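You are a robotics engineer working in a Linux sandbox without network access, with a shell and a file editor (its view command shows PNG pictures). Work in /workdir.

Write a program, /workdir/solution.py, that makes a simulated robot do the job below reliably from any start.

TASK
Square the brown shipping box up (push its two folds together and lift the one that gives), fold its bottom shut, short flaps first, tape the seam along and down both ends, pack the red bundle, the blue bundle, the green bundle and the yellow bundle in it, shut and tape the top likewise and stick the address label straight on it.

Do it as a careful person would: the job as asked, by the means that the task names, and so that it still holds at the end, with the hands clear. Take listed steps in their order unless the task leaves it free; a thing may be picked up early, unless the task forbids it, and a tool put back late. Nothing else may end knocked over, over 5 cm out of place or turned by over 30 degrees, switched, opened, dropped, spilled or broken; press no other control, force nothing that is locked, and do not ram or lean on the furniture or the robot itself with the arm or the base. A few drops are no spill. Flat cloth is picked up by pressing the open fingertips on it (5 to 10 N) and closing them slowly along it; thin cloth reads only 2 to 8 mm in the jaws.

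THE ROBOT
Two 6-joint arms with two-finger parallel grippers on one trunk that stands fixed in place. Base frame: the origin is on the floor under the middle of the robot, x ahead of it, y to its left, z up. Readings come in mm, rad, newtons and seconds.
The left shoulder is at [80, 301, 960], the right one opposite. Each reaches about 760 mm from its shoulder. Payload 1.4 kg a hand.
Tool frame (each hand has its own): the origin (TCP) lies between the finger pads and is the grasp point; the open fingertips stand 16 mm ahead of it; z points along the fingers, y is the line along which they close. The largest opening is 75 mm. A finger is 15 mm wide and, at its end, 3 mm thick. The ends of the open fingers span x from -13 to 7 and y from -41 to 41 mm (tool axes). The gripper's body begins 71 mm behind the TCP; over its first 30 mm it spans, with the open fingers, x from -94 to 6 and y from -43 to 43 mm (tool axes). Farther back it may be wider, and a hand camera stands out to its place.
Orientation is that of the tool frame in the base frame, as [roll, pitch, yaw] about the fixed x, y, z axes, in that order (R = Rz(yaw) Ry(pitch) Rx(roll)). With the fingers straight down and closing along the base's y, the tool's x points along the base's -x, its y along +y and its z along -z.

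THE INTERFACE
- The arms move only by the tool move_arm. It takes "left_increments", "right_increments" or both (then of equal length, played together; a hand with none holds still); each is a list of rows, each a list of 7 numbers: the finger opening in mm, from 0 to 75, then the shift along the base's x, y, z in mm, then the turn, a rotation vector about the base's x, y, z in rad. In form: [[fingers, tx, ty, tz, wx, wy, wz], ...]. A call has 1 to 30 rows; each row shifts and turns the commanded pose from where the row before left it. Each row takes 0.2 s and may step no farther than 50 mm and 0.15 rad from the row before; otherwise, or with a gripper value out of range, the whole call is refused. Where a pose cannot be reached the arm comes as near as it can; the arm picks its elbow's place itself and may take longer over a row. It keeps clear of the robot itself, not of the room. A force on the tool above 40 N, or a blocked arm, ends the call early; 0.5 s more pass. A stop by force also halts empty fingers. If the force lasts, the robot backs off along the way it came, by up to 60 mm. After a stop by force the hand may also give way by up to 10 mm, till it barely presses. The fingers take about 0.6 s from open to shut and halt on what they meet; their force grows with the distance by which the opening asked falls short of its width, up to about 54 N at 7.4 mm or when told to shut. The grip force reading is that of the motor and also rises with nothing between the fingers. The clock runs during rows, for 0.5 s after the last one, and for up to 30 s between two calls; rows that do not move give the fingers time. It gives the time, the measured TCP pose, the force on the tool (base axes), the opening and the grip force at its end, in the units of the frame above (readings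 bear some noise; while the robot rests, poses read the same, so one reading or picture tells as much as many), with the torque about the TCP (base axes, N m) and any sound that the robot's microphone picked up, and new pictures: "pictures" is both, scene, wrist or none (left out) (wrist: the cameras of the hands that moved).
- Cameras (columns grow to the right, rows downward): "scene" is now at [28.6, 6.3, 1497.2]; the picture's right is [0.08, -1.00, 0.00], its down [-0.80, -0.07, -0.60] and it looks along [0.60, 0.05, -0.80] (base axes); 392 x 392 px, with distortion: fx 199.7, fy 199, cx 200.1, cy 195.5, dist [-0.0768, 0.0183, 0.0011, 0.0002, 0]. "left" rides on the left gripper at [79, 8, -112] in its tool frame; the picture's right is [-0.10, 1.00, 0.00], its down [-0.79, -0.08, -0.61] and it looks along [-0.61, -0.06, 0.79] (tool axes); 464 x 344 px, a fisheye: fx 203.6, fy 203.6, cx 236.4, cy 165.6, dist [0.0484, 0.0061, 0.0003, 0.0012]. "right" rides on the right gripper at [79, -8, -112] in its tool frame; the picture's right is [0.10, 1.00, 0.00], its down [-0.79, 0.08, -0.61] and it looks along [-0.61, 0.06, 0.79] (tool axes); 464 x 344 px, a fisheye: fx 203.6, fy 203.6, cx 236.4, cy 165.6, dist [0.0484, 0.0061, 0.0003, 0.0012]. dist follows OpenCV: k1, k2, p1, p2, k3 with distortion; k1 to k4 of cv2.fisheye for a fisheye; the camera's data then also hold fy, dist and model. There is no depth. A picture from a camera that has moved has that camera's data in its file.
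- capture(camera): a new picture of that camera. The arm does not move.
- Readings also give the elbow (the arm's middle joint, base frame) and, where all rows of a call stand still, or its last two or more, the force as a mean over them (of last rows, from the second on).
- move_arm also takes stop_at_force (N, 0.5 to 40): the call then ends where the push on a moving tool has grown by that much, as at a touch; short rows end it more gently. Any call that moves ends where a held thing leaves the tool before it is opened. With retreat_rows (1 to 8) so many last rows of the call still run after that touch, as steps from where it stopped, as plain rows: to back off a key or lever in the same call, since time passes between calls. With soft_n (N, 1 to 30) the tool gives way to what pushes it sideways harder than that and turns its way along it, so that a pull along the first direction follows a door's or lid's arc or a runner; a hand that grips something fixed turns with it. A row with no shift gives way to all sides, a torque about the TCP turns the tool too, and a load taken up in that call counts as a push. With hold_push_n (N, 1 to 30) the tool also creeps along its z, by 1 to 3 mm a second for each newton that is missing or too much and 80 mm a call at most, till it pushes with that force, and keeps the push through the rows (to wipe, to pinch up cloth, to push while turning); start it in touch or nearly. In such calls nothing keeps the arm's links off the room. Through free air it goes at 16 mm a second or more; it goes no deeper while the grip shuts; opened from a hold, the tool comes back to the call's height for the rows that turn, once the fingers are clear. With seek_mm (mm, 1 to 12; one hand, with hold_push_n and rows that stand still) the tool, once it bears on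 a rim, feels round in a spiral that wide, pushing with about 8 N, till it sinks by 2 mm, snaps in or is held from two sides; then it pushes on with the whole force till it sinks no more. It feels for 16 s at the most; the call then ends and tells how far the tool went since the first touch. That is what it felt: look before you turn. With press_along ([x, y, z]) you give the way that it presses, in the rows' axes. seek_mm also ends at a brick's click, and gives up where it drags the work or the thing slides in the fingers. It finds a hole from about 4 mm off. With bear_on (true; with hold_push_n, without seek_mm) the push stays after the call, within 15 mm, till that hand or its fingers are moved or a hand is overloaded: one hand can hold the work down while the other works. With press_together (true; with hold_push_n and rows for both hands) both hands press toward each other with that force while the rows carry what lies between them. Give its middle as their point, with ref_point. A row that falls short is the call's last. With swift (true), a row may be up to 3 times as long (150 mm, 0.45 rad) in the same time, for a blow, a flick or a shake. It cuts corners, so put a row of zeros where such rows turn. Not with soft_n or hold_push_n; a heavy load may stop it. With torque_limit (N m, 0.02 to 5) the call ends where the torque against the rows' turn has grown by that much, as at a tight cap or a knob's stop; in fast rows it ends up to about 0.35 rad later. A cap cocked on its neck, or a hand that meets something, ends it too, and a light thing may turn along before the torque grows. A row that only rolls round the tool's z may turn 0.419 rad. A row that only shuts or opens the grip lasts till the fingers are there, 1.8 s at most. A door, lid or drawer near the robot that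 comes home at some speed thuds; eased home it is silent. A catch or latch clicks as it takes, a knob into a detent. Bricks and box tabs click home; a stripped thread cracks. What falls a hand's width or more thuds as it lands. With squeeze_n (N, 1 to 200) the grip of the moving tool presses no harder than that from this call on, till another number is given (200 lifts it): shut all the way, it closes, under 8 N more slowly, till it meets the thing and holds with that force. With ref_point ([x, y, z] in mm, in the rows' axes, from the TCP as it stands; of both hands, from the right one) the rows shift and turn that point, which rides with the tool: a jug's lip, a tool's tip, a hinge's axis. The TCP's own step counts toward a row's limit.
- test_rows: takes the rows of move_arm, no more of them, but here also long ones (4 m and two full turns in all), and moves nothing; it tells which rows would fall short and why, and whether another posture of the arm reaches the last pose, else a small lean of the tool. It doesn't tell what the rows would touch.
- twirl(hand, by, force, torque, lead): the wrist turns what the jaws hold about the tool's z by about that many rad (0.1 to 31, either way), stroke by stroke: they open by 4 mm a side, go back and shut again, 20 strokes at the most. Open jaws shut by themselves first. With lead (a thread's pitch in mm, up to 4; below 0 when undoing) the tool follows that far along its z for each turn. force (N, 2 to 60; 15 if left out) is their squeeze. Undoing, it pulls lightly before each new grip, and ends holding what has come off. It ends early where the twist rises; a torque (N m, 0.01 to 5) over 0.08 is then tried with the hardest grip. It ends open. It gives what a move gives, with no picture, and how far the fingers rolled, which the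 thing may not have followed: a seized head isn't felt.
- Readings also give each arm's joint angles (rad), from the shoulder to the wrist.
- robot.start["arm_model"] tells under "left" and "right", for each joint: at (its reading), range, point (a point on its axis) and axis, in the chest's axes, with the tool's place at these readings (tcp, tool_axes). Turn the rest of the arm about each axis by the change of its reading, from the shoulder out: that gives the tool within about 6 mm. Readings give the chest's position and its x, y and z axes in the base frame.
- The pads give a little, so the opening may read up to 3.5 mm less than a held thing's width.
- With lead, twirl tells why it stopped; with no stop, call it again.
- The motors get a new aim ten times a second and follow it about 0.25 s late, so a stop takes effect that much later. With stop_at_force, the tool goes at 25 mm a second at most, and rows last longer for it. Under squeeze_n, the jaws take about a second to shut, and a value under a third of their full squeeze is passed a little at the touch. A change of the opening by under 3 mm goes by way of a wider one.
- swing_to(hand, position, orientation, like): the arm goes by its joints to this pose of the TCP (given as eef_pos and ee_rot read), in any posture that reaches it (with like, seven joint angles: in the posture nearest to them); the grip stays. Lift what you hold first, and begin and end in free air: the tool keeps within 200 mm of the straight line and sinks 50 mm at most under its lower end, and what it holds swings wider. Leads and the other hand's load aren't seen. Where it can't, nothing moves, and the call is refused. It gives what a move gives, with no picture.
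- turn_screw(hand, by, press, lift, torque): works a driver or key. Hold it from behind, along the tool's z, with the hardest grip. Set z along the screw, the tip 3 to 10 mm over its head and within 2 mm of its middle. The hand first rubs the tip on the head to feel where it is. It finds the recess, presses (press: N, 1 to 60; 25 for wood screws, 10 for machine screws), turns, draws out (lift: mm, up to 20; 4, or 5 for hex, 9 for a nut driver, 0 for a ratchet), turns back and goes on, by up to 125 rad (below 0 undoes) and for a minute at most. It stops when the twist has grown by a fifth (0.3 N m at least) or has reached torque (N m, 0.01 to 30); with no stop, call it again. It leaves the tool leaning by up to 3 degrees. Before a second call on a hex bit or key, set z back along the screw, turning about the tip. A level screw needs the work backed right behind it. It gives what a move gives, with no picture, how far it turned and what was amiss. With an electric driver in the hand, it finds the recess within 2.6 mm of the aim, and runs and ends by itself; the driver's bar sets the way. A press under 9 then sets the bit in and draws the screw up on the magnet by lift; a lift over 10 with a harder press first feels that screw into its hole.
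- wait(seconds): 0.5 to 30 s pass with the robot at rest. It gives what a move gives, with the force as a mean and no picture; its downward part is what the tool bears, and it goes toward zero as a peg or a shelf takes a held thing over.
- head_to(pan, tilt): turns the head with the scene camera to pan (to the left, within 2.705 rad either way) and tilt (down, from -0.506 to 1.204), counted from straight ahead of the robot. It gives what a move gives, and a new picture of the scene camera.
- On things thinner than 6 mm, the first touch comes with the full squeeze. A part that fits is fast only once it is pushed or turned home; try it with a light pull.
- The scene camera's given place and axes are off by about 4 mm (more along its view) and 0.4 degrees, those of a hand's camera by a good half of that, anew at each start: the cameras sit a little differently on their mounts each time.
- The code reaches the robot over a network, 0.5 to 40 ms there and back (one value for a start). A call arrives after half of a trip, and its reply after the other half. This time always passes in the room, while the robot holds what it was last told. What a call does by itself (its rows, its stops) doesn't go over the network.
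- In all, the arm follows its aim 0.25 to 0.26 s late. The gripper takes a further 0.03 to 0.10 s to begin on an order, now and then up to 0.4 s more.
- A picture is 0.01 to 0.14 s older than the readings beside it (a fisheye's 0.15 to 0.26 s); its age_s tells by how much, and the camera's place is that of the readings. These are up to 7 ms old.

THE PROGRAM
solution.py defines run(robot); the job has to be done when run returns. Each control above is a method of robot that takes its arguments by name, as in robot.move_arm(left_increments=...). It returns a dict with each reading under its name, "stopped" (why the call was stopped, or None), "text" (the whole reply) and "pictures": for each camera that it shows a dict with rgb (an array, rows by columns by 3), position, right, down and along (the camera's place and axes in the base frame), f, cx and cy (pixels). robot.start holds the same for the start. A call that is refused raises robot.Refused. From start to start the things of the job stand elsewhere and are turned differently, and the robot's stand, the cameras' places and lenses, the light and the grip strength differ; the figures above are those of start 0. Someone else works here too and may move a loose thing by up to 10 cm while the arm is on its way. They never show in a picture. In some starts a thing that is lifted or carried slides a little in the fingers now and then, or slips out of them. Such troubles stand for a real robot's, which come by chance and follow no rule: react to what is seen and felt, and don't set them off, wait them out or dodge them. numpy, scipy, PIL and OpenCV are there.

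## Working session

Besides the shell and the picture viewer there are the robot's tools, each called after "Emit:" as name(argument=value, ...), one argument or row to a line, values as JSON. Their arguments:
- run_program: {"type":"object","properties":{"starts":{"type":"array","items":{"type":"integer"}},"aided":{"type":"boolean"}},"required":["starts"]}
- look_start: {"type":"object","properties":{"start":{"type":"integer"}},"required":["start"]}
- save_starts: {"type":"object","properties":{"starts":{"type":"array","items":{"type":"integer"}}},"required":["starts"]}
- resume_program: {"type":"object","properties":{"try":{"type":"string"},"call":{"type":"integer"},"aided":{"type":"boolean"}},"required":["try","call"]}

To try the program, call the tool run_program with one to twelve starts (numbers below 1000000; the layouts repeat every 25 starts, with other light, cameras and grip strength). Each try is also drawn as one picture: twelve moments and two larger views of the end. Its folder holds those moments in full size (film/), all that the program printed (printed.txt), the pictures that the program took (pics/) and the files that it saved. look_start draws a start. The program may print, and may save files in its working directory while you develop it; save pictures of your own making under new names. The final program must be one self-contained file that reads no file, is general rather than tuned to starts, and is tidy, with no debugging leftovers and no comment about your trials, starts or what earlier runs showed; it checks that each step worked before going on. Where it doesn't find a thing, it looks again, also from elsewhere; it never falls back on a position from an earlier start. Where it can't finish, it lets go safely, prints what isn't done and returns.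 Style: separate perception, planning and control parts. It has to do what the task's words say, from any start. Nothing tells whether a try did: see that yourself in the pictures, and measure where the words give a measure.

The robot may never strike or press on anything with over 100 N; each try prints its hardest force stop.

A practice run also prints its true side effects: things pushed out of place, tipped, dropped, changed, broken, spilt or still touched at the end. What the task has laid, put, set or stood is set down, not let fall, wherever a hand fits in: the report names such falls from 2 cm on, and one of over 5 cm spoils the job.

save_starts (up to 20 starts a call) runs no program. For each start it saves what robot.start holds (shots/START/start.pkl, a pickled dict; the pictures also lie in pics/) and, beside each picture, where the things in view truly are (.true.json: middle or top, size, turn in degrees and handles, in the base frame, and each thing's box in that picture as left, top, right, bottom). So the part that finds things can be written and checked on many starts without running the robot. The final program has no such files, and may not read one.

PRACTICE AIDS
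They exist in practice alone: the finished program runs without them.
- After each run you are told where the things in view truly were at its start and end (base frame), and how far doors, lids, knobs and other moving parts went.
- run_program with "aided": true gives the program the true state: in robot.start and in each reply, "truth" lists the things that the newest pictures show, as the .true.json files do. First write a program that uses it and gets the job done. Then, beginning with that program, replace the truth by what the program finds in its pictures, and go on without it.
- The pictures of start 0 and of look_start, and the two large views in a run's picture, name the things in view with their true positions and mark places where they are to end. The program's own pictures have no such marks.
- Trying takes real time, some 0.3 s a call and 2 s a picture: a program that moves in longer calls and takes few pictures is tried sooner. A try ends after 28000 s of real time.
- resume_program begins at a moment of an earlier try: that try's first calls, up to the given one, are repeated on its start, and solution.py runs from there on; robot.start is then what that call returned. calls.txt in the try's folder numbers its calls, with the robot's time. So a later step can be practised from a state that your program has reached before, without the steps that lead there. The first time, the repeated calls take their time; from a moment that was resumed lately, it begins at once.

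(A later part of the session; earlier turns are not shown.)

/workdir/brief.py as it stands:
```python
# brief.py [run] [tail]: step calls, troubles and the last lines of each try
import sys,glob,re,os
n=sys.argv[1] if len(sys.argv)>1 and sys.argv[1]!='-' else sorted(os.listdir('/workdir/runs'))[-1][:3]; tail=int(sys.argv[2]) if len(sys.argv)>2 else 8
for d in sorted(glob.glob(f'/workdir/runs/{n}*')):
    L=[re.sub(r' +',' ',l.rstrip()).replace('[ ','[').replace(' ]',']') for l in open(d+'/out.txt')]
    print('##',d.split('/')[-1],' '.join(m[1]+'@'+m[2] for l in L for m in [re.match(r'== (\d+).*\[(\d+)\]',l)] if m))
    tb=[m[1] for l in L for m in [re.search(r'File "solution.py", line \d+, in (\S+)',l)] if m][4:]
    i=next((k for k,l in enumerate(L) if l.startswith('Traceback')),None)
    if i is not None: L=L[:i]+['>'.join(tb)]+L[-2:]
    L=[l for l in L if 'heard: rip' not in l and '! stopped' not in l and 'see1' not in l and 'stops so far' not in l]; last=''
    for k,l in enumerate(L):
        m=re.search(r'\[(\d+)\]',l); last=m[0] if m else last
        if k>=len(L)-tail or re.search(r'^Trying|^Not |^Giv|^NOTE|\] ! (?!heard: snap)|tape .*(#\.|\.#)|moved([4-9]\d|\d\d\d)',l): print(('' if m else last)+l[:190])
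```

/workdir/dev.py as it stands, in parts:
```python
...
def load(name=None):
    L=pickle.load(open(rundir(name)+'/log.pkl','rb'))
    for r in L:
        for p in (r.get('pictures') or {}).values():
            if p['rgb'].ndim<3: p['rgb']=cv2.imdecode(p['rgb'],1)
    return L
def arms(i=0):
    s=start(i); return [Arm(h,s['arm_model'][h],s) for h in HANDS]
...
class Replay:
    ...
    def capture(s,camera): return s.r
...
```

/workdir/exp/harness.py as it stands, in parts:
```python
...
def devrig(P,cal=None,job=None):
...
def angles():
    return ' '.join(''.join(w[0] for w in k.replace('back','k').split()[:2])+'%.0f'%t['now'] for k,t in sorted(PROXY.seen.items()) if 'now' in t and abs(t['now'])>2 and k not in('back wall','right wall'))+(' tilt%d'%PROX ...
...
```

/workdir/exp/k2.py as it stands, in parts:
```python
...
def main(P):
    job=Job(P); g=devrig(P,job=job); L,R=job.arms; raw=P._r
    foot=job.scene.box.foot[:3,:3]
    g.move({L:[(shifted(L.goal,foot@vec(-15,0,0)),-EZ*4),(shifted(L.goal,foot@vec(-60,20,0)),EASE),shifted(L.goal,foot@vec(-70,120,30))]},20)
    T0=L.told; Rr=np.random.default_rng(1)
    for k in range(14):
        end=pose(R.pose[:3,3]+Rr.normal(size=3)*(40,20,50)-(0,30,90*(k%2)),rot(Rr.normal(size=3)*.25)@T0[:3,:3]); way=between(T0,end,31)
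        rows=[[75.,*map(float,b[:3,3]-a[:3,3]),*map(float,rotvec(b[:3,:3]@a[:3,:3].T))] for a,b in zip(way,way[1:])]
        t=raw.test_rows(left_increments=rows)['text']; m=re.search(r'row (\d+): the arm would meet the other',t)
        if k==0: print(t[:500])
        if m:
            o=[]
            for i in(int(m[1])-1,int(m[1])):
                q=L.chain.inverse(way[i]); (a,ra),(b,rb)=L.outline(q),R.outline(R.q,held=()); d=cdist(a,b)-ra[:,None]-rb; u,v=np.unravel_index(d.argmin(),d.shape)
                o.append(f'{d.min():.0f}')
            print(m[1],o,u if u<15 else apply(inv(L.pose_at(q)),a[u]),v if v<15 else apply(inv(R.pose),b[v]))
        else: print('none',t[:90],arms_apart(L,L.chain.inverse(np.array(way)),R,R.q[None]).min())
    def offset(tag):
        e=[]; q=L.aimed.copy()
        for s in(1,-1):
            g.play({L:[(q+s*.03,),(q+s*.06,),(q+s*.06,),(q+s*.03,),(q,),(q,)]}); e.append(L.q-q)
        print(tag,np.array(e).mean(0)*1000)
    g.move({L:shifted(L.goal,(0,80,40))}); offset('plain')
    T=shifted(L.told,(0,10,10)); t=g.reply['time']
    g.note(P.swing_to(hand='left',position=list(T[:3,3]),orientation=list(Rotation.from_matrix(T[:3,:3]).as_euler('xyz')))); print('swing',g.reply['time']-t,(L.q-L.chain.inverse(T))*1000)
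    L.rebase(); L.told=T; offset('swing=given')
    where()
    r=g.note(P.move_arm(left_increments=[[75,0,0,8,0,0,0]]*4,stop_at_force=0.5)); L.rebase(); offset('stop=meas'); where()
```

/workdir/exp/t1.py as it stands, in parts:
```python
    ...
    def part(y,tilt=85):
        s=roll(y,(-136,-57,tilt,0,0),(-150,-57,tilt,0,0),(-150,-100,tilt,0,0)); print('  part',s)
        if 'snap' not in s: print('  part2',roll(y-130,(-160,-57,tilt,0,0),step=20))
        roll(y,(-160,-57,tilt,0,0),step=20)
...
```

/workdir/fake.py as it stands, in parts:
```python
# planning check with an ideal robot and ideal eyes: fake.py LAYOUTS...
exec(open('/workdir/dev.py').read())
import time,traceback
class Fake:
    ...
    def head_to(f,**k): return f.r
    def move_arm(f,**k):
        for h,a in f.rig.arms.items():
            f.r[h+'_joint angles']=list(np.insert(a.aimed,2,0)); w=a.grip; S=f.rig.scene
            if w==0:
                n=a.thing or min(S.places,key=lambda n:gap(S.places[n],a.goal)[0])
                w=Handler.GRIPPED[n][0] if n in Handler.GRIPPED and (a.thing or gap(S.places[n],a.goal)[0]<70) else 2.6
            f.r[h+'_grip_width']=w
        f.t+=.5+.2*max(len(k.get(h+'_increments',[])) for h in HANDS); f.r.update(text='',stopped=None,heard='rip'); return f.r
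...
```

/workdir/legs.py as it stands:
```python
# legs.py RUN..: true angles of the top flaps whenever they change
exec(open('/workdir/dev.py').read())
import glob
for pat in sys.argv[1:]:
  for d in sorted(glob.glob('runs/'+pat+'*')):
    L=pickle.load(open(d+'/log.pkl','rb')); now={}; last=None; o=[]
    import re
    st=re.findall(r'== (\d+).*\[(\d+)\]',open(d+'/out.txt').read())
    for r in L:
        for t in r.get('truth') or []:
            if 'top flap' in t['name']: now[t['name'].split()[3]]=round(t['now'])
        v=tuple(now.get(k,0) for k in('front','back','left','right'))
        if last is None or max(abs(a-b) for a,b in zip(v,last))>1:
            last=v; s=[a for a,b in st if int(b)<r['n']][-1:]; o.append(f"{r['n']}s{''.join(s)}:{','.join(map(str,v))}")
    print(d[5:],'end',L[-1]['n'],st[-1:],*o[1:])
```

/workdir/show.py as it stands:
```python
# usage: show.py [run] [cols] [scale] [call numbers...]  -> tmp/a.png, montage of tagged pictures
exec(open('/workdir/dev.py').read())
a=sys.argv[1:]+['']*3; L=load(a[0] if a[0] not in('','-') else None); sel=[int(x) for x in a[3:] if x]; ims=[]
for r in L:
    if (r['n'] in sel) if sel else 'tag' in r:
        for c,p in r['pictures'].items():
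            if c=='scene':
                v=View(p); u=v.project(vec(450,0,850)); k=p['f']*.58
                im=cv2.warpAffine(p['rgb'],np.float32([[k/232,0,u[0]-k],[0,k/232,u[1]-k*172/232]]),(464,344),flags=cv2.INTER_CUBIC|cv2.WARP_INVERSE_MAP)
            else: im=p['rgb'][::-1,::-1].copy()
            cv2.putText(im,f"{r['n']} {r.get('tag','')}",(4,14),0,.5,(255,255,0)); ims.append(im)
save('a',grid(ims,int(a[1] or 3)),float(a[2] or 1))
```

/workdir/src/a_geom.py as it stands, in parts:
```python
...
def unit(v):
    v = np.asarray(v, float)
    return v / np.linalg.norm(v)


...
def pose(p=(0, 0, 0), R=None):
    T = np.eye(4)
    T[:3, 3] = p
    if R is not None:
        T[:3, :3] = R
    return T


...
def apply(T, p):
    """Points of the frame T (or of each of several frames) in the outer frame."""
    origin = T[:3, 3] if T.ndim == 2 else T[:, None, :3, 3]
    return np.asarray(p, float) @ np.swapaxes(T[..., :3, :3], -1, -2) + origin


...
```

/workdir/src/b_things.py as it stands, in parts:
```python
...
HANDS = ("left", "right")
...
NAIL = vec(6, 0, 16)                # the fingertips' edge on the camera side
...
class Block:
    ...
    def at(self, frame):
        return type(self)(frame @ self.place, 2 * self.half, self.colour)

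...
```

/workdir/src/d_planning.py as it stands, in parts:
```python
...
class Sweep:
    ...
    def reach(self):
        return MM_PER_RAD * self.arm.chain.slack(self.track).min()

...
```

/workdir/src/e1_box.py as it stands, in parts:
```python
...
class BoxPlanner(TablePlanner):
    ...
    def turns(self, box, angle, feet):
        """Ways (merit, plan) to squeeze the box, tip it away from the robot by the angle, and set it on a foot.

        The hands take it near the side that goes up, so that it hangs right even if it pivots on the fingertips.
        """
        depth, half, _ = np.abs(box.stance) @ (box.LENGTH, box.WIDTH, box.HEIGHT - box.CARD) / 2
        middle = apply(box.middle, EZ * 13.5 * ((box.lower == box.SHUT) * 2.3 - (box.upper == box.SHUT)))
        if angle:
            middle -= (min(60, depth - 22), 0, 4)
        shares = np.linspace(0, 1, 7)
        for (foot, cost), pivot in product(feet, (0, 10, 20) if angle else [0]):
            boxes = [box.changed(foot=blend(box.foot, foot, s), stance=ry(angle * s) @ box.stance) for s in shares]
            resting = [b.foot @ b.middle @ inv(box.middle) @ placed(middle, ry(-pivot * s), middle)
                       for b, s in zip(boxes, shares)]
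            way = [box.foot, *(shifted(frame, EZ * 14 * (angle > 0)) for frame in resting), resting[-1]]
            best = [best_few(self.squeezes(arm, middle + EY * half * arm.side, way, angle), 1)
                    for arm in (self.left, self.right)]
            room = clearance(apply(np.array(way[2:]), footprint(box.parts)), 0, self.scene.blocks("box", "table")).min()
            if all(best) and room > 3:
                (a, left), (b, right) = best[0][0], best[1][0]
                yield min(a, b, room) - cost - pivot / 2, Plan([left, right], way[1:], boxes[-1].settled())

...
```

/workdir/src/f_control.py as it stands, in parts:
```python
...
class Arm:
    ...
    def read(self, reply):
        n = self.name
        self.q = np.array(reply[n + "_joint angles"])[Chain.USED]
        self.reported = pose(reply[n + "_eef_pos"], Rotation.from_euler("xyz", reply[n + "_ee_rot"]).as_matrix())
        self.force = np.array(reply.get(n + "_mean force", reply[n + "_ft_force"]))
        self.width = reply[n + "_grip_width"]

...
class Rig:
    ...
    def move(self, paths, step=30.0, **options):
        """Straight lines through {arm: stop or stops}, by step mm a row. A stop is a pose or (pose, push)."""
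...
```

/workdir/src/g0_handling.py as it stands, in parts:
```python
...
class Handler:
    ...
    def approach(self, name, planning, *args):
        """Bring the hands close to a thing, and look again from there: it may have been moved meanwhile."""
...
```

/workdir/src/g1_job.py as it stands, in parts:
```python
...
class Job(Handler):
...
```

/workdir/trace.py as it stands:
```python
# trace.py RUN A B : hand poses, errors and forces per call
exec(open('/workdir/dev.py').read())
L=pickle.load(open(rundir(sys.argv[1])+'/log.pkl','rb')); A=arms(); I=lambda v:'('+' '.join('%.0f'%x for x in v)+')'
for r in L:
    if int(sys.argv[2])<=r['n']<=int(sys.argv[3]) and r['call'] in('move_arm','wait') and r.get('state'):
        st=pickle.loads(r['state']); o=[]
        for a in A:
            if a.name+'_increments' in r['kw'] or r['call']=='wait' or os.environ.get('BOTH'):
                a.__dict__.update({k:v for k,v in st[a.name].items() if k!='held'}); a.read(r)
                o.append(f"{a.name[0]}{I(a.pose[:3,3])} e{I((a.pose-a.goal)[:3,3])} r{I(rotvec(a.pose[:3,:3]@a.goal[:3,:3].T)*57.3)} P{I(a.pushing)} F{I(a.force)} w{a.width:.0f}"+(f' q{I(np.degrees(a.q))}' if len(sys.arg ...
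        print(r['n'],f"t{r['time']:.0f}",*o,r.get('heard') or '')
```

```bash
cd /workdir; python3 brief.py - 4; python3 legs.py 055 | cut -c1-330
```

```text
## 055_start0 0@0 1@30 2@103 3@125 4@141 5@181
 [214] ! left hand out of reach, approached as far as the arm can: row 4 (row 4: the arm would meet the other arm; short by 10.0 mm and 0.035 rad)
[214]Trying again: the robot stopped a move (out of reach).
[225] tape ######....................
[225]Trying again: the tape doesn't take hold on the box's end.
[248] tape ######....................
[248]tape>take_gun>pick>approach>locate
[248]<run_path>.Trouble: the tape gun isn't to be seen
[248]END call 261 real 440 cpu 35
## 055_start2 0@0 1@30 2@102 3@124
[150]Trying again: the box didn't turn with the hands.
[150]Trying again: there is no room or reach to turn the box.
[150]stand_up>quarter_turn>tip>approach>turn
[150]<run_path>.NoRoom: there is no room or reach to turn the box
[150]END call 188 real 278 cpu 33
## 055_start3 0@0 1@31 2@67 3@112 4@128
[86]Trying again: the box doesn't open.
[128]Trying again: there is no room or reach to turn the box by a flap.
[128]Trying again: there is no room or reach to turn the box by a flap.
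[128]fold_flaps>swing>approach>pinch>choose
[128]<run_path>.NoRoom: there is no room or reach to turn the box by a flap
[128]END call 180 real 310 cpu 21
## 055_start4 0@0 1@30 2@87 3@109 4@162
[109]Trying again: the box didn't turn with the hands.
[162]Trying again: there is no room or reach to turn the box by a flap.
[162]Trying again: there is no room or reach to turn the box by a flap.
[162]fold_flaps>bring_box>swing>approach>tow>choose
[162]<run_path>.NoRoom: there is no room or reach to turn the box by a flap
[162]END call 174 real 273 cpu 26
## 055_start6 0@0 1@30 2@110 3@132 4@148 5@187 6@344 7@383 8@429 9@456 10@485 11@514
[228]Trying again: the tape parted too early.
[238] tape ####......................
[273]Trying again: the tape parted too early.
[286] tape ####......................
[514]Trying again: the jaws shut to 0 mm on the flap.
[514]Trying again: the jaws shut to 0 mm on the flap.
[514]fold_flaps>swing
[514]<run_path>.Trouble: the jaws shut to 0 mm on the flap
[514]END call 567 real 1004 cpu 76
## 055_start8 0@0 1@30 2@135 3@157 4@173 5@213 6@275 7@311 8@374 9@398 10@426 11@471 12@575
[471]Trying again: the jaws shut to 0 mm on the flap.
[471]Trying again: the jaws shut to 0 mm on the flap.
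[584]Trying again: the tape parted too early.
[633] tape ########################..
[639]Trying again: the tape parted too early.
[690] tape #########################.
[696] see2 gun [224 -506] 33 moved3 err[0 -5 1]
[696]tape>finish_strip>lay
[696]<run_path>.Trouble: the tape parted too early
[696]END call 730 real 1355 cpu 90
055_start0 end 261 [('5', '181')] 136s3:2,0,1,0 150s4:0,0,1,0 203s5:0,2,1,0 237s5:1,0,1,0
055_start2 end 188 [('3', '124')] 117s2:0,0,2,0
055_start3 end 180 [('4', '128')] 105s2:0,0,2,0
055_start4 end 174 [('4', '162')]
055_start6 end 567 [('11', '514')] 125s2:0,0,2,0 210s5:-1,2,1,0 306s5:1,1,1,0 396s7:0,0,1,-2 510s10:0,0,-1,-1 532s11:0,0,-1,5 533s11:0,0,-1,2 544s11:0,0,-1,5 545s11:0,0,-1,2 558s11:0,0,-1,-2 566s11:0,0,-1,4 567s11:0,0,-1,2
055_start8 end 730 [('12', '575')] 168s3:2,0,1,0 182s4:0,0,1,0 209s4:2,-1,1,0 237s5:0,0,1,0 249s5:0,2,1,0 283s6:0,0,1,0 392s8:0,0,-1,-1 489s11:0,0,-1,8 490s11:0,0,-1,5 500s11:0,0,-1,9 501s11:0,1,-1,6 511s11:0,1,-1,1 512s11:0,1,-1,-1 513s11:0,1,-1,2 521s11:0,1,-1,11 522s11:0,2,-1,8 523s11:0,-9,-1,6 524s11:0,0,-1,6 526s11:0,-1,-1,
```

```bash
cd /workdir; cat > part.sh <<'E'
# part.sh RUN STEP [width]: that step's printed lines
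sed -n "/^== $2 /,/^== $(($2+1)) /p" runs/$1/out.txt | grep -v "File\|^    \|stops so far\|heard: rip\|! stopped" | sed 's/  */ /g' | cut -c1-${3:-150}
E
for s in 2 4 0 3 6 8; do sh part.sh 055_start$s 2 | tail -2 | head -1;  sh part.sh 055_start$s 3 | grep -v ==; done; python3 trace.py 055_start2 132 138;  python3 trace.py 055_start4 116 124
```

```text
[124] t=184.2 2: kbf=0 ktf=0 kw=91 box[454.0, 88.0, 742.0] yaw-88.0 tilt0 fbf=0 lbf=0 ltf=1 lw=89 rbf=-0 rw=89
[131] see2 red [524 388] 163 moved2 err[1 2 0] 
[150] see2 green [346 399] 18 moved3 err[ 7 3 -1] 
[165] see1 green [335 569] 75 moved9 err[4 3 0] 
[166] see1 box [458 88] 1 moved1 tilt0
[168] see1 box [458 88] 1 moved0 err[ 4 1 -1] lw89 tilt0
Trying again: the box didn't turn with the hands.
[183] see1 box [528 55] 19 moved3 tilt90
[184] see1 box [527 54] 19 moved1 tilt90
Trying again: there is no room or reach to turn the box.
[187] see1 box [526 55] 18 moved1 tilt90
[188] see1 box [526 56] 19 moved1 tilt90
Traceback (most recent call last):
<run_path>.NoRoom: there is no room or reach to turn the box
END call 188 real 278 cpu 33
[109] t=167.1 2: kbf=0 ktf=0 kw=91 box[474.0, 93.0, 742.0] yaw-86.0 tilt0 fbf=1 lbf=0 ltf=1 lw=89 rbf=0 rtf=-0 rw=89
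[112] see1 box [469 92] 4 moved1 tilt0
[114] see1 box [470 92] 5 moved1 err[-4 0 1] lw89 tilt0
Trying again: the box didn't turn with the hands.
[133] see2 red [562 385] 160 moved2 err[-8 1 1] 
[148] see1 red [475 388] -169 moved5 err[-9 0 0] 
[149] see1 box [628 55] 13 moved4 tilt90
[151] see1 box [625 55] 15 moved3 err[70 16 41] lw69 tilt90
[162] t=254.0 3: kbf=0 ktf=-0 kw=108 box[320.0, -9.0, 876.0] yaw-34.0 tilt90 lbf=1 ltf=-0 lw=72 rbf=-0 rtf=0 rw=72
[125] t=180.4 2: kbf=0 ktf=0 kw=91 box[467.0, 70.0, 742.0] yaw-88.0 tilt0 fbf=1 lbf=0 ltf=1 lw=89 rbf=-0 rw=89
[127] see1 green [696 237] -95 moved3 err[-4 -2 1] 
[128] see1 box [467 72] 3 moved2 tilt0
[130] see1 box [467 72] 3 moved1 err[0 4 1] lw89 tilt0
[141] t=208.2 3: kbf=0 kw=88 box[339.0, 7.0, 876.0] yaw-83.0 tilt90 fbf=1 lbf=0 ltf=1 lw=92 rbf=-0 rtf=-0 rw=92
[112] t=186.0 2: kbf=0 ktf=0 kw=91 box[468.0, 103.0, 742.0] yaw-88.0 tilt0 lbf=0 ltf=1 lw=89 rbf=0 rw=89
[115] see1 box [468 98] 1 moved0 tilt0
[117] see1 box [468 98] 1 moved0 err[ 0 -4 -1] lw89 tilt0
[128] t=214.1 3: kbf=0 kw=84 box[376.0, 51.0, 876.0] yaw-104.0 tilt90 fbf=0 ftf=0 lbf=0 ltf=1 lw=96 rbf=0 rw=96
[132] t=205.0 2: kbf=0 ktf=0 kw=91 box[467.0, 70.0, 742.0] yaw-86.0 tilt0 lbf=0 ltf=1 lw=89 rbf=-0 rtf=-0 rw=89
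[135] see1 box [463 68] 4 moved1 tilt0
[137] see1 box [463 68] 4 moved1 err[-4 -1 0] lw89 tilt0
[148] t=233.0 3: kbf=0 kw=92 box[362.0, 9.0, 876.0] yaw-79.0 tilt90 fbf=1 lbf=0 ltf=1 lw=88 rbf=-0 rtf=-0 rw=88
[157] t=223.3 2: kbf=0 ktf=0 kw=91 box[454.0, 77.0, 742.0] yaw-86.0 tilt0 fbf=1 ftf=0 lbf=0 ltf=1 lw=89 rbf=-0
[160] see1 box [461 71] 4 moved1 tilt0
[162] see1 box [461 71] 3 moved0 err[ 7 -5 -1] lw89 tilt0
[173] t=250.5 3: kbf=0 kw=90 box[349.0, 13.0, 876.0] yaw-82.0 tilt90 fbf=1 ftf=1 lbf=0 ltf=1 lw=90 rbf=-0 rw=90
132 t194 l(520 388 839) e(2 -2 -1) r(-0 -0 -1) P(0 0 0) F(-5 -1 0) w72 
133 t195 l(520 390 839) e(2 -0 -1) r(-0 -0 -0) P(0 0 0) F(-5 -2 -1) w72 
134 t197 l(524 388 766) e(-1 -0 -0) r(-0 0 -0) P(0 0 0) F(0 0 0) w72 
135 t198 l(525 387 766) e(-0 -1 -0) r(-0 0 -0) P(0 0 0) F(1 1 3) w45 
136 t200 l(521 390 842) e(3 -0 2) r(-0 -1 -0) P(0 0 0) F(-2 -0 -2) w45 
137 t202 l(565 303 842) e(1 -2 2) r(0 -0 -1) P(0 0 0) F(-7 1 -1) w45 
138 t202 l(565 304 843) e(1 -1 2) r(0 -0 0) P(0 0 0) F(-8 0 -2) w45 
116 t182 r(452 -80 826) e(2 -0 -1) r(0 0 -0) P(0 0 0) F(-1 -1 1) w20 
117 t182 r(452 -80 826) e(1 -0 -2) r(0 0 -0) P(0 0 0) F(0 0 1) w20 
118 t184 l(428 231 827) e(-1 1 -1) r(-0 0 -0) P(0 0 0) F(0 2 1) w20 r(447 -51 826) e(-1 -1 -1) r(-0 0 0) P(0 0 0) F(-1 -2 1) w20 
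119 t186 l(429 228 828) e(0 -2 1) r(-0 -0 -0) P(1 -12 0) F(-0 12 1) w20 r(445 -47 826) e(-3 2 -1) r(0 1 1) P(-1 12 0) F(-1 -14 2) w20 
120 t192 l(453 136 925) e(-5 -27 17) r(-5 -1 -3) P(2 -12 0) F(0 0 2) w20 r(490 -76 929) e(-15 37 18) r(6 2 3) P(-2 12 -0) F(0 0 1) w20 
121 t193 l(454 136 925) e(-4 -27 17) r(-5 -2 -3) P(2 -12 0) F(0 1 2) w20 r(491 -77 928) e(-15 36 17) r(6 2 3) P(-2 12 -0) F(0 0 1) w20 
122 t195 l(459 157 913) e(1 -6 4) r(-2 -1 -1) P(0 0 0) F(-0 -1 1) w20 r(505 -113 910) e(-1 -0 -1) r(0 0 -0) P(0 0 0) F(-0 0 1) w20 
123 t196 l(455 190 914) e(3 -3 5) r(-1 -0 1) P(0 0 0) F(-3 -2 0) w20 r(513 -142 911) e(2 0 0) r(0 -0 -1) P(0 0 0) F(-7 0 0) w20 
```

```bash
cd /workdir
cat mk.py; cat > exp/t3.py <<'E'
def boxframe(P):
    T=P.seen; pts={}
    return ' '.join(f"{''.join(w[0] for w in k.replace('back','k').split())}{np.array(t['centre']).astype(int)}" for k,t in sorted(T.items()) if k=='box' or 'wall' in k or k=='inside top')+(f" yaw{T['box']['yaw']} tilt{T['box']['tilt']}" if 'box' in T else '')+' '+angles()
def main(P):
    job=Job(P); devrig(P,job=job); rig=job.rig; self=job
    feet=job.plan.feet(10)
    plan = self.approach("box", self.plan.turn, 90, feet)
    before = self.scene.box
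    self.reach(plan, before.foot, step=7)
    for arm in self.arms: arm.push_point = NAIL
    for frame in [before.foot]+plan.way:
        self.rig.move({t.arm: [(t.at(frame), -7 * t.arm.side * frame[:3, 1])] for t in plan.touches}, 15, rest=0)
        P.capture(camera='scene'); P.log[-1]['tag']='t'
        print(P.n,*[f'{a.name[0]}{apply(a.pose,NAIL).round()} e{(a.pose-a.goal)[:3,3].round()} F{a.force.round()}' for a in job.arms]); print('    ',boxframe(P))
E
sed -i 's/depth - 22/depth - 15/' src/e1_box.py; python3 mk.py exp/t3.py 053_start3 81
```

```text
# usage: mk.py exp/file.py [try call]   -> builds solution.py (dev build)
import sys,glob,pickle,base64
src=''.join(open(f).read() for f in sorted(glob.glob('/workdir/src/*.py')))
st,n0='',0
if len(sys.argv)>2:
    d=sorted(glob.glob(f'/workdir/runs/{sys.argv[2]}*'))[0]; n0=int(sys.argv[3])
    st=base64.b64encode([r for r in pickle.load(open(d+'/log.pkl','rb')) if r['n']==n0][0]['state']).decode()
s=src+open('/workdir/exp/model.py').read()+f'FIRST={int((sys.argv+[0]*3)[4])}\nLAST={int((sys.argv+[99]*5)[5])}\nN0={n0}\nSTATE={st!r}\n'+open('/workdir/exp/harness.py').read()+open(sys.argv[1]).read()
compile(s,'solution.py','exec'); open('/workdir/solution.py','w').write(s)
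```

Emit:
resume_program(
  try="053_start3",
  call=81,
  aided=true,
)

```text
start 3: the program ran to its end; ended at 160 s after 25 calls; force stops 0; side effects: ct right is still touched; ct left bottom is still touched; picture: runs/056_start3/film.png
truly, at the start (base frame, mm): red bundle middle [430.0, 460.0, 757.0], turned -5.0 degrees; brown shipping box inside top [406.0, 252.0, 828.0], turned -81.0 degrees; blue bundle middle [467.0, 596.0, 757.0], turned -151.0 degrees; green bundle middle [678.0, 374.0, 757.0], turned -30.0 degrees; yellow bundle middle [655.0, 596.0, 757.0], turned 137.0 degrees; address label middle [406.0, -342.0, 815.0], turned -115.0 degrees; brown shipping box back bottom flap middle [384.0, 77.0, 752.0], turned to 0.0 degrees (shut 90.0, open 0.0); brown shipping box left bottom flap middle [355.0, 280.0, 749.0], turned to 0.0 degrees (shut 90.0, open 0.0); brown shipping box back wall middle [477.0, 92.0, 752.0], turned to 178.0 degrees (shut 90.0, open 0.0); brown shipping box front bottom flap middle [357.0, 244.0, 742.0], turned to 0.0 degrees (shut 90.0, open 0.0); brown shipping box left wall middle [444.0, 294.0, 749.0], turned to 2.0 degrees (shut 90.0, open 0.0); brown shipping box back top flap middle [569.0, 107.0, 752.0], turned to 0.0 degrees (shut 90.0, open 0.0); blue tape gun middle [524.0, -123.0, 769.0], turned 8.0 degrees; brown shipping box left top flap middle [533.0, 308.0, 749.0], turned to 0.0 degrees (shut 90.0, open 0.0)
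truly, at the end (base frame, mm): brown shipping box middle [409.0, -3.0, 821.0], turned -92.0 degrees; red bundle middle [430.0, 460.0, 757.0], turned -5.0 degrees; brown shipping box inside top [421.0, -10.0, 917.0], turned -92.0 degrees; blue bundle middle [467.0, 596.0, 757.0], turned -151.0 degrees; green bundle middle [678.0, 374.0, 757.0], turned -30.0 degrees; yellow bundle middle [655.0, 596.0, 757.0], turned 137.0 degrees; address label middle [406.0, -342.0, 815.0], turned -115.0 degrees; brown shipping box left bottom flap middle [386.0, 146.0, 947.0], turned to 0.0 degrees (shut 90.0, open 0.0); brown shipping box right wall middle [451.0, -96.0, 881.0], turned to 113.6 degrees (shut 90.0, open 0.0); brown shipping box left wall middle [460.0, 146.0, 896.0], turned to 113.6 degrees (shut 90.0, open 0.0); brown shipping box right bottom flap middle [377.0, -97.0, 932.0], turned to -0.0 degrees (shut 90.0, open 0.0); brown shipping box right top flap middle [525.0, -96.0, 830.0], turned to -0.1 degrees (shut 90.0, open 0.0); brown shipping box back bottom flap middle [425.0, 52.0, 1010.0], turned to 0.0 degrees (shut 90.0, open 0.0); brown shipping box left top flap middle [534.0, 147.0, 845.0], turned to 0.0 degrees (shut 90.0, open 0.0); brown shipping box back wall middle [502.0, 53.0, 956.0], turned to 66.4 degrees (shut 90.0, open 0.0); brown shipping box front bottom flap middle [332.0, -3.0, 874.0], turned to 0.1 degrees (shut 90.0, open 0.0)
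truly, parts that move: brown shipping box back bottom flap turns from 90 (shut) to 0 (open) degrees: 0 at the start, 0 to 0 on the way, 0 at the end; brown shipping box left bottom flap turns from 90 (shut) to 0 (open) degrees: 0 at the start, 0 to 0 on the way, 0 at the end; brown shipping box back wall turns from 90 (shut) to 0 (open) degrees: 178 at the start, 45 to 178 on the way, 66.4 at the end; brown shipping box front bottom flap turns from 90 (shut) to 0 (open) degrees: 0 at the start, 0 to 0.1 on the way, 0.1 at the end; brown shipping box left wall turns from 90 (shut) to 0 (open) degrees: 2 at the start, 2 to 135 on the way, 113.6 at the end; brown shipping box back top flap turns from 90 (shut) to 0 (open) degrees: 0 at the start, 0 to 0 on the way, 0 at the end; brown shipping box left top flap turns from 90 (shut) to 0 (open) degrees: 0 at the start, 0 to 0 on the way, 0 at the end; brown shipping box right bottom flap turns from 90 (shut) to 0 (open) degrees: -0 at the start, -0 to -0 on the way, -0 at the end
```

```bash
cd /workdir; sed 's/  */ /g; s/\. / /g; s/\.\]/]/g' runs/056*/out.txt | cut -c1-200; python3 show.py - 3 0.8
```

```text
90 l[420 217 825] e[-1 -2 -0] F[-1 7 1] r[427 -26 830] e[2 4 4] F[-1 -8 2]
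 kw[459 100 915] b[459 103 742] lw[454 223 829] yaw-88.0 tilt0 lw89 tilt0
92 l[419 216 836] e[-2 -2 -3] F[-0 6 -2] r[426 -27 839] e[1 3 0] F[ 2 -7 -4]
 kw[460 100 921] b[458 103 748] lw[453 223 841] yaw-87.0 tilt3 lw92 tilt3
94 l[413 201 885] e[-1 -4 5] F[ 0 4 -2] r[427 -36 887] e[2 6 6] F[-1 -3 -2]
 kw[462 93 949] b[443 82 777] lw[447 207 885] yaw-87.0 tilt12 lw104 tilt12
96 l[410 189 916] e[-0 -4 3] F[ 1 5 -3] r[426 -46 917] e[-2 8 4] F[-1 -3 -3]
 kw[471 84 969] b[417 66 805] lw[442 195 908] yaw-89.0 tilt22 lw106 tilt22
98 l[408 175 939] e[-0 -5 4] F[-0 4 -4] r[430 -59 935] e[-3 7 -0] F[-1 -2 -2]
 kw[481 72 979] b[397 51 829] lw[438 182 925] rw[440 -58 883] yaw-90.0 tilt32 lw106 tilt32
100 l[411 164 951] e[ 2 -5 6] F[-4 2 -0] r[440 -70 947] e[0 7 2] F[-4 -3 -1]
 kw[493 64 979] b[383 36 848] lw[437 170 932] rw[438 -70 895] yaw-90.0 tilt42 lw106 tilt42
102 l[411 152 946] e[ 1 -5 4] F[-4 3 -1] r[444 -81 944] e[-3 7 3] F[-6 -3 -1]
 kw[495 54 974] b[385 20 845] lw[439 158 925] rw[441 -84 895] yaw-90.0 tilt42 lw107 tilt42
104 l[414 143 928] e[ 0 -3 3] F[-5 4 -1] r[452 -89 934] e[-5 9 8] F[-5 -2 2]
 kw[499 50 961] b[393 4 831] lw[443 148 904] rw[450 -94 888] yaw-88.0 tilt40 lw108 tilt40
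106 l[411 139 914] e[-2 -7 2] F[-0 3 1] r[449 -88 926] e[-8 10 14] F[-1 -2 3]
 kw[502 52 957] b[407 -1 822] lw[459 147 898] rw[450 -96 882] yaw-92.0 tilt36 ft5 lw113 tilt36
END call 106 real 23 cpu 3
```

View /workdir/tmp/a.png

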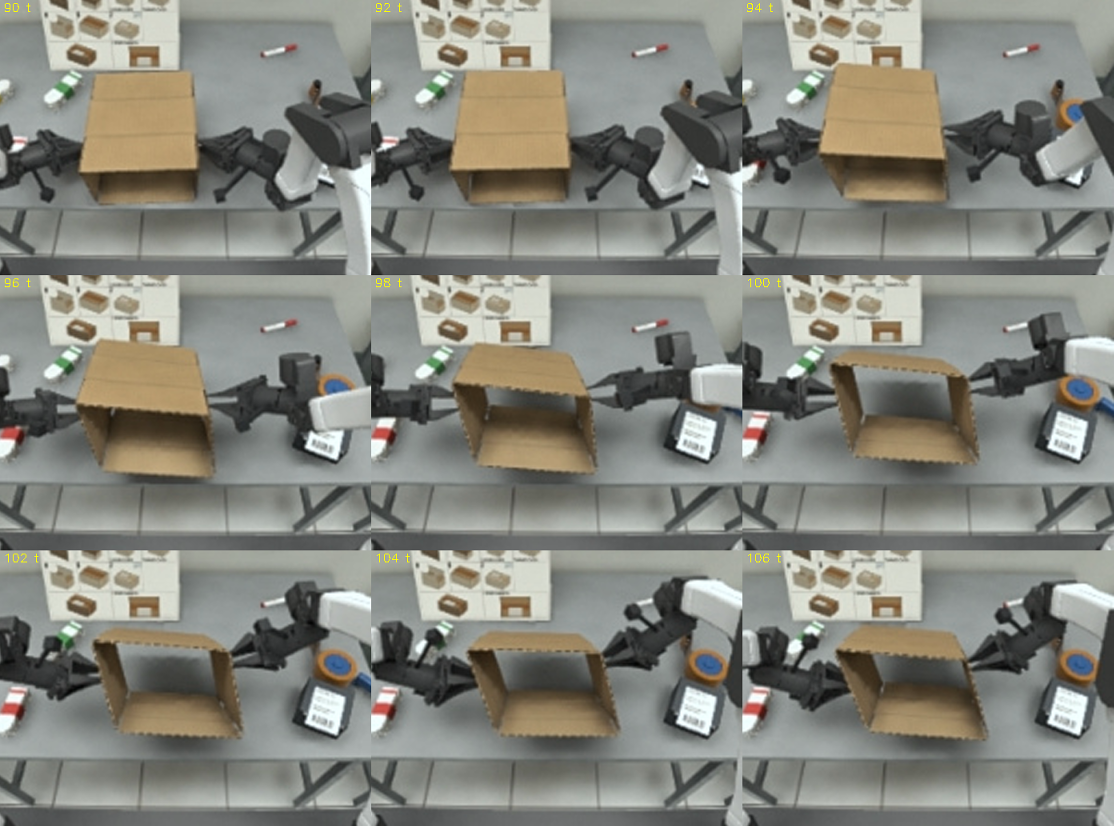

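```bash
cd /workdir; cat > tmp/q.py <<'E'
exec(open('/workdir/dev.py').read())
import glob
A=arms(); I=lambda v:'('+' '.join('%.0f'%x for x in v)+')'
for d in sorted(glob.glob('runs/04[5-9]*')+glob.glob('runs/05[0-9]*')):
    L=pickle.load(open(d+'/log.pkl','rb'))
    for r,r2 in zip(L,L[1:]):
        if r['call']!='move_arm' or not r.get('state') or r2['call']!='move_arm': continue
        st=pickle.loads(r['state'])
        if not(all(abs(st[h]['pushing'][1])>5 and st[h]['grip']==20 for h in HANDS)): continue
        s2=pickle.loads(r2['state'])
        if abs(s2['left']['pushing'][1])<5 or len(r['kw']['left_increments'])>9 or len(r2['kw']['left_increments'])<9: continue
        o=[]
        for a in A:
            a.__dict__.update({k:v for k,v in st[a.name].items() if k!='held'}); a.read(r); n=a.pose[:3,:3].T@unit(a.pushing); z=a.pose[2,3]
            a.__dict__.update({k:v for k,v in s2[a.name].items() if k!='held'}); a.read(r2); n2=a.pose[:3,:3].T@unit(a.pushing)
            o.append(f'{a.name[0]} n{I(np.degrees(np.arcsin(n[:2])))}>{I(np.degrees(np.arcsin(n2[:2])))} e{I((a.pose-a.goal)[:3,3])} F{a.force[1]:.0f}')
        nx=[t for x in L[r2['n']-L[0]['n']:][:8] for t in x.get('truth') or []]; b=[t for t in nx if t['name']=='brown shipping box'][:1]; w=[t['now'] for t in nx if t['name'].endswith(('left wall','right wall'))][:1]
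        print(d[5:].replace('start',''),r['n'],'z%.0f'%z,*o,[(t['yaw'],t['tilt']) for t in b],w)
E
python3 tmp/q.py
```

```text
045_0 247 z868 l n(27 -3)>(28 -4) e(-1 -3 1) F4 r n(35 3)>(36 4) e(-1 2 -5) F-4 [(-91.0, 91)] [87.7]
045_0 263 z867 l n(35 -3)>(35 -3) e(1 -2 3) F4 r n(35 3)>(35 4) e(0 3 -2) F-4 [(178.0, 90)] [87.7]
047_0 156 z829 l n(35 -3)>(36 -3) e(-2 -3 -0) F5 r n(35 3)>(36 3) e(-1 3 2) F-4 [(-80.0, 90)] [88.9]
047_0 301 z864 l n(28 -3)>(28 -4) e(-2 -4 -0) F5 r n(35 3)>(37 3) e(-0 2 -3) F-4 [(-87.0, 91)] [87.7]
047_0 317 z866 l n(35 -3)>(35 -3) e(2 -3 6) F4 r n(35 3)>(35 3) e(3 4 4) F-4 [(-178.0, 90)] [87.7]
047_10 117 z829 l n(35 -3)>(36 -3) e(-2 -3 -1) F5 r n(36 3)>(35 3) e(-1 4 -0) F-4 [(-79.0, 90)] [87.6]
047_10 243 z866 l n(28 -3)>(28 -3) e(-1 -5 5) F4 r n(36 3)>(36 3) e(-1 1 -5) F-5 [(-89.0, 90)] [87.7]
047_10 258 z865 l n(35 -3)>(35 -3) e(2 -5 4) F3 r n(27 3)>(29 3) e(-0 1 -2) F-3 [(-178.0, 91)] [87.7]
048_10 119 z828 l n(35 -3)>(36 -3) e(-2 -3 1) F5 r n(35 3)>(35 3) e(-1 3 1) F-4 [(-78.0, 92)] [86.3]
048_10 238 z863 l n(27 -3)>(27 -3) e(-0 -2 5) F3 r n(27 3)>(28 3) e(-1 2 -3) F-4 [(-84.0, 90)] [87.7]
048_10 254 z865 l n(36 -3)>(35 -3) e(1 -2 4) F4 r n(26 3)>(27 3) e(2 3 3) F-4 [(-180.0, 89)] [87.7]
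048_7 137 z829 l n(35 -3)>(36 -4) e(-3 -5 1) F5 r n(36 3)>(36 3) e(-1 3 -3) F-3 [(-76.0, 90)] [82.7]
048_7 260 z864 l n(36 -3)>(35 -3) e(1 -4 4) F3 r n(35 3)>(36 3) e(-1 1 -2) F-4 [(176.0, 89)] [87.7]
048_7 275 z864 l n(19 -3)>(21 -3) e(-1 -3 -2) F1 r n(35 3)>(36 3) e(-0 2 -2) F-2 [(-176.0, 94)] [87.7]
049_10 108 z827 l n(35 -3)>(36 -3) e(-2 -2 -1) F6 r n(28 3)>(28 3) e(-2 4 -5) F-4 [(-78.0, 91)] [86.2]
049_7 108 z829 l n(35 -3)>(35 -4) e(-2 -4 3) F5 r n(36 3)>(36 3) e(-1 2 -3) F-4 [(-76.0, 83)] [82.4]
049_7 218 z862 l n(35 -3)>(35 -3) e(0 -1 1) F4 r n(27 3)>(30 3) e(-5 1 -5) F-4 [(-33.0, 91)] [87.7]
049_7 230 z867 l n(36 -3)>(36 -3) e(-1 -1 -3) F3 r n(35 3)>(37 3) e(-2 1 -1) F-4 [(-178.0, 94)] [87.7]
052_10 113 z832 l n(35 -2)>(36 -3) e(-1 -2 -2) F5 r n(36 3)>(35 3) e(1 3 -1) F-3 [(-79.0, 89)] [89.0]
052_10 293 z864 l n(28 -3)>(28 -3) e(-1 -3 -1) F5 r n(36 3)>(37 3) e(-1 1 -5) F-5 [(-76.0, 92)] [91.8]
052_10 303 z864 l n(35 -3)>(35 -3) e(3 -3 2) F4 r n(28 3)>(29 3) e(2 2 -2) F-4 [(-177.0, 91)] [91.8]
052_5 132 z830 l n(36 -3)>(36 -3) e(-1 -3 -1) F5 r n(36 3)>(35 3) e(1 4 1) F-4 [(-79.0, 90)] [88.6]
052_5 285 z867 l n(20 -3)>(21 -4) e(-0 -3 -1) F5 r n(36 3)>(36 3) e(-1 1 -3) F-5 [(-39.0, 93)] [89.9]
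052_5 297 z866 l n(35 -3)>(37 -4) e(-3 -3 -3) F5 r n(36 3)>(36 3) e(2 0 -0) F-5 [(-177.0, 95)] [89.9]
052_7 139 z829 l n(36 -3)>(35 -4) e(-3 -7 3) F3 r n(44 3)>(42 4) e(-2 10 5) F-2 [(-82.0, 13)] [112.5]
052_7 154 z827 l n(27 -3)>(25 -3) e(4 -3 15) F4 r n(27 3)>(28 3) e(1 4 -0) F-5 [(-78.0, 74)] [86.6]
052_7 283 z863 l n(36 -3)>(35 -3) e(1 -2 3) F4 r n(28 3)>(29 3) e(-1 2 -2) F-4 [(-175.0, 90)] [87.7]
052_7 295 z862 l n(20 -3)>(21 -3) e(0 -1 -1) F2 r n(35 3)>(36 3) e(0 3 -0) F-3 [(-176.0, 96)] [87.7]
053_0 110 z829 l n(36 -3)>(37 -3) e(-0 -1 0) F6 r n(36 3)>(36 3) e(-1 5 -1) F-4 [(-80.0, 88)] [88.1]
053_0 244 z864 l n(27 -3)>(28 -3) e(0 -2 2) F3 r n(35 3)>(36 3) e(-2 2 1) F-5 [(-91.0, 92)] [87.7]
053_0 254 z866 l n(36 -3)>(36 -3) e(4 -3 2) F4 r n(36 3)>(36 3) e(-1 2 0) F-4 [(177.0, 90)] [87.7]
053_2 150 z828 l n(28 -3)>(28 -3) e(0 -3 2) F6 r n(36 3)>(36 3) e(1 -0 -3) F-5 [(-78.0, 87)] [85.6]
053_2 282 z863 l n(28 -3)>(27 -3) e(0 -2 3) F5 r n(37 2)>(37 3) e(-3 -1 -6) F-5 [(176.0, 90)] [87.7]
053_2 293 z869 l n(35 -3)>(36 -3) e(-0 -2 -0) F4 r n(37 3)>(37 4) e(-2 -0 -5) F-4 [(179.0, 90)] [87.7]
053_3 91 z828 l n(35 -3)>(35 -4) e(-2 -7 3) F4 r n(43 3)>(43 4) e(-4 9 3) F-2 [(-86.0, 21)] [111.6]
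053_4 111 z826 l n(36 -3)>(36 -3) e(-2 -3 1) F6 r n(35 3)>(36 3) e(2 4 0) F-4 [(-77.0, 88)] [83.7]
053_6 135 z829 l n(35 -3)>(36 -4) e(-1 -2 -2) F5 r n(36 3)>(35 3) e(-1 4 -0) F-4 [(-78.0, 90)] [84.0]
053_8 125 z829 l n(36 -3)>(37 -3) e(1 -2 -3) F6 r n(35 3)>(35 3) e(-2 3 -1) F-5 [(-83.0, 92)] [91.3]
053_8 341 z866 l n(27 -3)>(29 -4) e(-1 -3 -1) F4 r n(36 3)>(36 3) e(-1 2 -1) F-4 [(-178.0, 93)] [88.7]
053_8 364 z868 l n(35 -3)>(36 -4) e(0 -3 0) F4 r n(35 3)>(36 3) e(-1 2 -1) F-4 [(176.0, 89)] [88.7]
055_0 135 z830 l n(35 -3)>(35 -3) e(4 -2 7) F11 r n(35 3)>(35 3) e(-3 1 3) F-11 [(-83.0, 82)] [94.8]
055_2 173 z829 l n(35 -3)>(35 -3) e(-4 -3 7) F15 r n(37 3)>(36 2) e(7 -1 10) F-11 [(-76.0, 71)] [82.6]
055_3 122 z835 l n(35 -2)>(32 -6) e(-3 -19 11) F3 r n(44 2)>(40 5) e(-13 24 9) F-2 [(-110.0, 89)] [127.6]
055_4 119 z826 l n(36 -3)>(31 -7) e(-5 -27 17) F0 r n(43 3)>(37 5) e(-15 37 18) F0 [(-26.0, 90)] [68.7]
055_4 156 z824 l n(29 -4)>(31 -7) e(-0 -25 18) F-2 r n(34 3)>(38 7) e(-19 43 17) F-0 [(-34.0, 90)] [72.3]
055_6 142 z829 l n(35 -3)>(36 -3) e(1 -4 4) F10 r n(36 3)>(35 2) e(4 1 4) F-9 [(-79.0, 82)] [89.0]
055_6 364 z864 l n(36 -3)>(36 -3) e(-0 -2 -2) F7 r n(27 3)>(29 3) e(-1 0 -2) F-8 [(177.0, 90)] [87.7]
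055_6 377 z868 l n(28 -3)>(29 -3) e(-0 -1 -5) F7 r n(35 2)>(36 3) e(4 1 1) F-8 [(180.0, 92)] [87.7]
055_8 167 z829 l n(35 -3)>(35 -3) e(-0 -2 3) F11 r n(28 3)>(27 2) e(2 1 3) F-10 [(-81.0, 82)] [92.0]
055_8 292 z863 l n(28 -3)>(29 -3) e(-0 -2 -6) F8 r n(36 3)>(37 3) e(1 1 -3) F-10 [(170.0, 90)] [87.7]
055_8 305 z863 l n(36 -3)>(37 -3) e(-1 0 -7) F8 r n(36 3)>(35 3) e(4 3 2) F-7 [(178.0, 91)] [87.7]
```

```bash
cd /workdir
python3 trace.py 055_start0 203 219;  python3 trace.py 055_start0 237 257; echo; python3 trace.py 055_start6 210 231
```

```text
205 t308 l(358 57 940) e(-8 1 -6) r(1 2 -0) P(0 0 -17) F(-1 1 19) w74 r(566 -102 1145) e(-2 -1 -2) r(-0 1 -0) P(0 0 0) F(1 -0 -3) w22 
207 t311 r(604 -52 1075) e(-1 -2 -4) r(-0 1 -0) P(0 0 0) F(2 -1 -3) w22 
208 t312 r(604 -52 1076) e(-2 -2 -4) r(-0 1 -0) P(0 0 0) F(-2 -0 -3) w22 
209 t313 r(604 -51 1076) e(-2 -1 -3) r(-0 1 -0) P(0 0 0) F(-2 -1 -5) w22 
210 t316 r(583 -37 1078) e(-1 2 -1) r(1 1 0) P(-6 3 0) F(5 -2 -3) w22 rip
211 t319 r(587 -40 1107) e(2 -1 -2) r(-0 1 -1) P(0 0 0) F(0 0 -4) w22 rip
212 t324 r(464 21 1112) e(-2 -0 -6) r(-0 2 0) P(0 0 -9) F(1 -1 3) w22 rip
213 t327 r(425 39 1111) e(3 -5 -7) r(-1 1 -1) P(0 0 -9) F(1 0 3) w22 rip
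214 t328 l(360 55 946) e(0 0 0) r(0 0 0) P(0 0 0) F(2 -1 8) w75 
215 t330 l(360 55 946) e(0 0 0) r(-0 0 -0) P(0 0 0) F(2 -1 6) w75 r(422 37 1114) e(-3 -2 3) r(0 1 -0) P(0 0 0) F(3 0 2) w22 
216 t332 l(335 79 976) e(-26 24 -30) r(6 7 1) P(0 0 0) F(-0 0 -2) w75 r(406 30 1135) e(-19 -9 -36) r(-3 9 0) P(0 0 0) F(-1 -2 -4) w22 
219 t346 r(467 -362 1042) e(0 0 0) r(0 0 0) P(0 0 0) F(-0 0 -1) w0 snap
237 t373 r(601 -45 1117) e(5 0 38) r(2 -7 0) P(0 0 0) F(-2 0 -1) w0 
238 t374 r(596 -46 1095) e(1 -0 16) r(1 -3 0) P(0 0 0) F(0 -1 2) w0 
239 t375 r(595 -45 1085) e(-1 0 6) r(0 -1 0) P(0 0 0) F(0 0 2) w0 
240 t378 r(530 -7 1061) e(-45 27 -19) r(3 15 6) P(-6 3 0) F(0 1 0) w0 
241 t381 r(525 -4 1072) e(-50 30 -15) r(4 16 7) P(-7 3 0) F(-2 0 0) w0 
242 t384 r(521 -17 1077) e(-48 29 -9) r(4 15 7) P(-7 3 0) F(-1 -1 0) w0 
243 t387 r(533 11 1087) e(-49 32 -1) r(5 14 7) P(-7 3 0) F(-1 0 1) w0 
244 t389 l(356 64 947) e(-2 -1 1) r(-0 0 -0) P(0 0 0) F(-2 1 3) w75 r(571 -17 1085) e(-10 4 -3) r(-0 3 0) P(0 0 0) F(-0 0 1) w14 
245 t391 l(361 60 1010) e(3 -5 4) r(-1 -1 -1) P(0 0 0) F(0 1 -2) w75 r(579 -15 1146) e(-2 6 -2) r(0 1 0) P(0 0 0) F(-6 -1 -3) w14 
246 t396 l(201 561 1002) e(1 1 2) r(1 -0 0) P(0 0 0) F(-2 -4 -3) w75 r(201 -559 1000) e(1 1 0) r(-0 -0 -0) P(0 0 0) F(2 -2 1) w14 
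252 t398 l(201 560 1002) e(1 0 2) r(0 0 0) P(0 0 0) F(-2 -4 -2) w75 r(201 -559 1000) e(1 1 0) r(-0 -0 -0) P(0 0 0) F(2 -3 1) w14 
255 t400 l(201 561 1002) e(1 1 2) r(0 0 0) P(0 0 0) F(-2 -3 -2) w75 r(201 -559 1000) e(1 1 -0) r(0 0 -0) P(0 0 0) F(2 -3 1) w14 

210 t338 l(352 61 940) e(-10 5 -6) r(1 3 -1) P(0 0 -17) F(-2 -0 19) w75 
213 t339 l(352 61 940) e(-10 5 -6) r(1 3 -1) P(0 0 -17) F(-2 0 19) w75 r(566 -100 1148) e(-1 -1 0) r(0 1 -0) P(0 0 0) F(0 0 -3) w22 
215 t342 r(603 -52 1073) e(0 -4 -3) r(-0 0 -0) P(0 0 0) F(0 0 -2) w22 
216 t343 r(602 -50 1073) e(-1 -2 -3) r(0 0 -0) P(0 0 0) F(-2 -1 -4) w22 
217 t345 r(601 -48 1073) e(-2 0 -3) r(0 0 -0) P(0 0 0) F(-3 -1 -5) w22 
218 t347 r(578 -33 1072) e(-3 5 -3) r(0 2 1) P(-6 3 0) F(4 -2 -4) w22 rip
219 t350 r(581 -37 1105) e(0 -0 -1) r(-0 1 -0) P(0 0 0) F(0 -1 -3) w22 rip
220 t356 r(461 16 1109) e(-2 -1 -6) r(-0 1 0) P(0 0 -9) F(0 0 2) w22 rip
221 t358 r(421 33 1107) e(4 -5 -8) r(-1 1 -1) P(0 0 -9) F(2 -0 4) w22 rip
222 t362 l(366 190 984) e(3 2 3) r(-0 -1 1) P(0 0 0) F(-2 0 -1) w75 
223 t364 l(466 97 973) e(0 4 -2) r(1 0 1) P(0 0 0) F(-5 -0 -2) w45 
224 t367 l(464 97 939) e(-2 4 -5) r(1 1 0) P(0 0 -10) F(1 0 10) w45 
225 t371 r(353 64 1101) e(4 -5 -6) r(-1 1 -1) P(0 0 -9) F(1 -0 3) w22 
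226 t372 r(352 64 1099) e(3 -5 -8) r(-1 1 -1) P(0 0 -11) F(1 0 4) w22 
227 t374 r(351 64 1099) e(2 -5 -8) r(-2 1 -1) P(0 0 -12) F(2 0 6) w22 
228 t377 r(292 92 1093) e(3 -5 -6) r(-2 0 -1) P(0 0 -9) F(1 -0 2) w22 snap
229 t380 l(466 94 943) e(0 1 -2) r(-0 0 0) P(0 0 0) F(1 0 2) w59 r(291 93 1096) e(2 -4 -3) r(-1 -1 -1) P(0 0 0) F(0 1 -3) w22 
230 t381 l(466 94 1003) e(0 1 -1) r(-0 0 -0) P(0 0 0) F(-1 0 -2) w59 r(289 94 1161) e(-0 -2 1) r(0 -0 -0) P(0 0 0) F(1 -1 -5) w22 
231 t395 r(309 -259 839) e(-0 -1 1) r(0 0 0) P(0 0 0) F(-0 -0 -3) w22 
```

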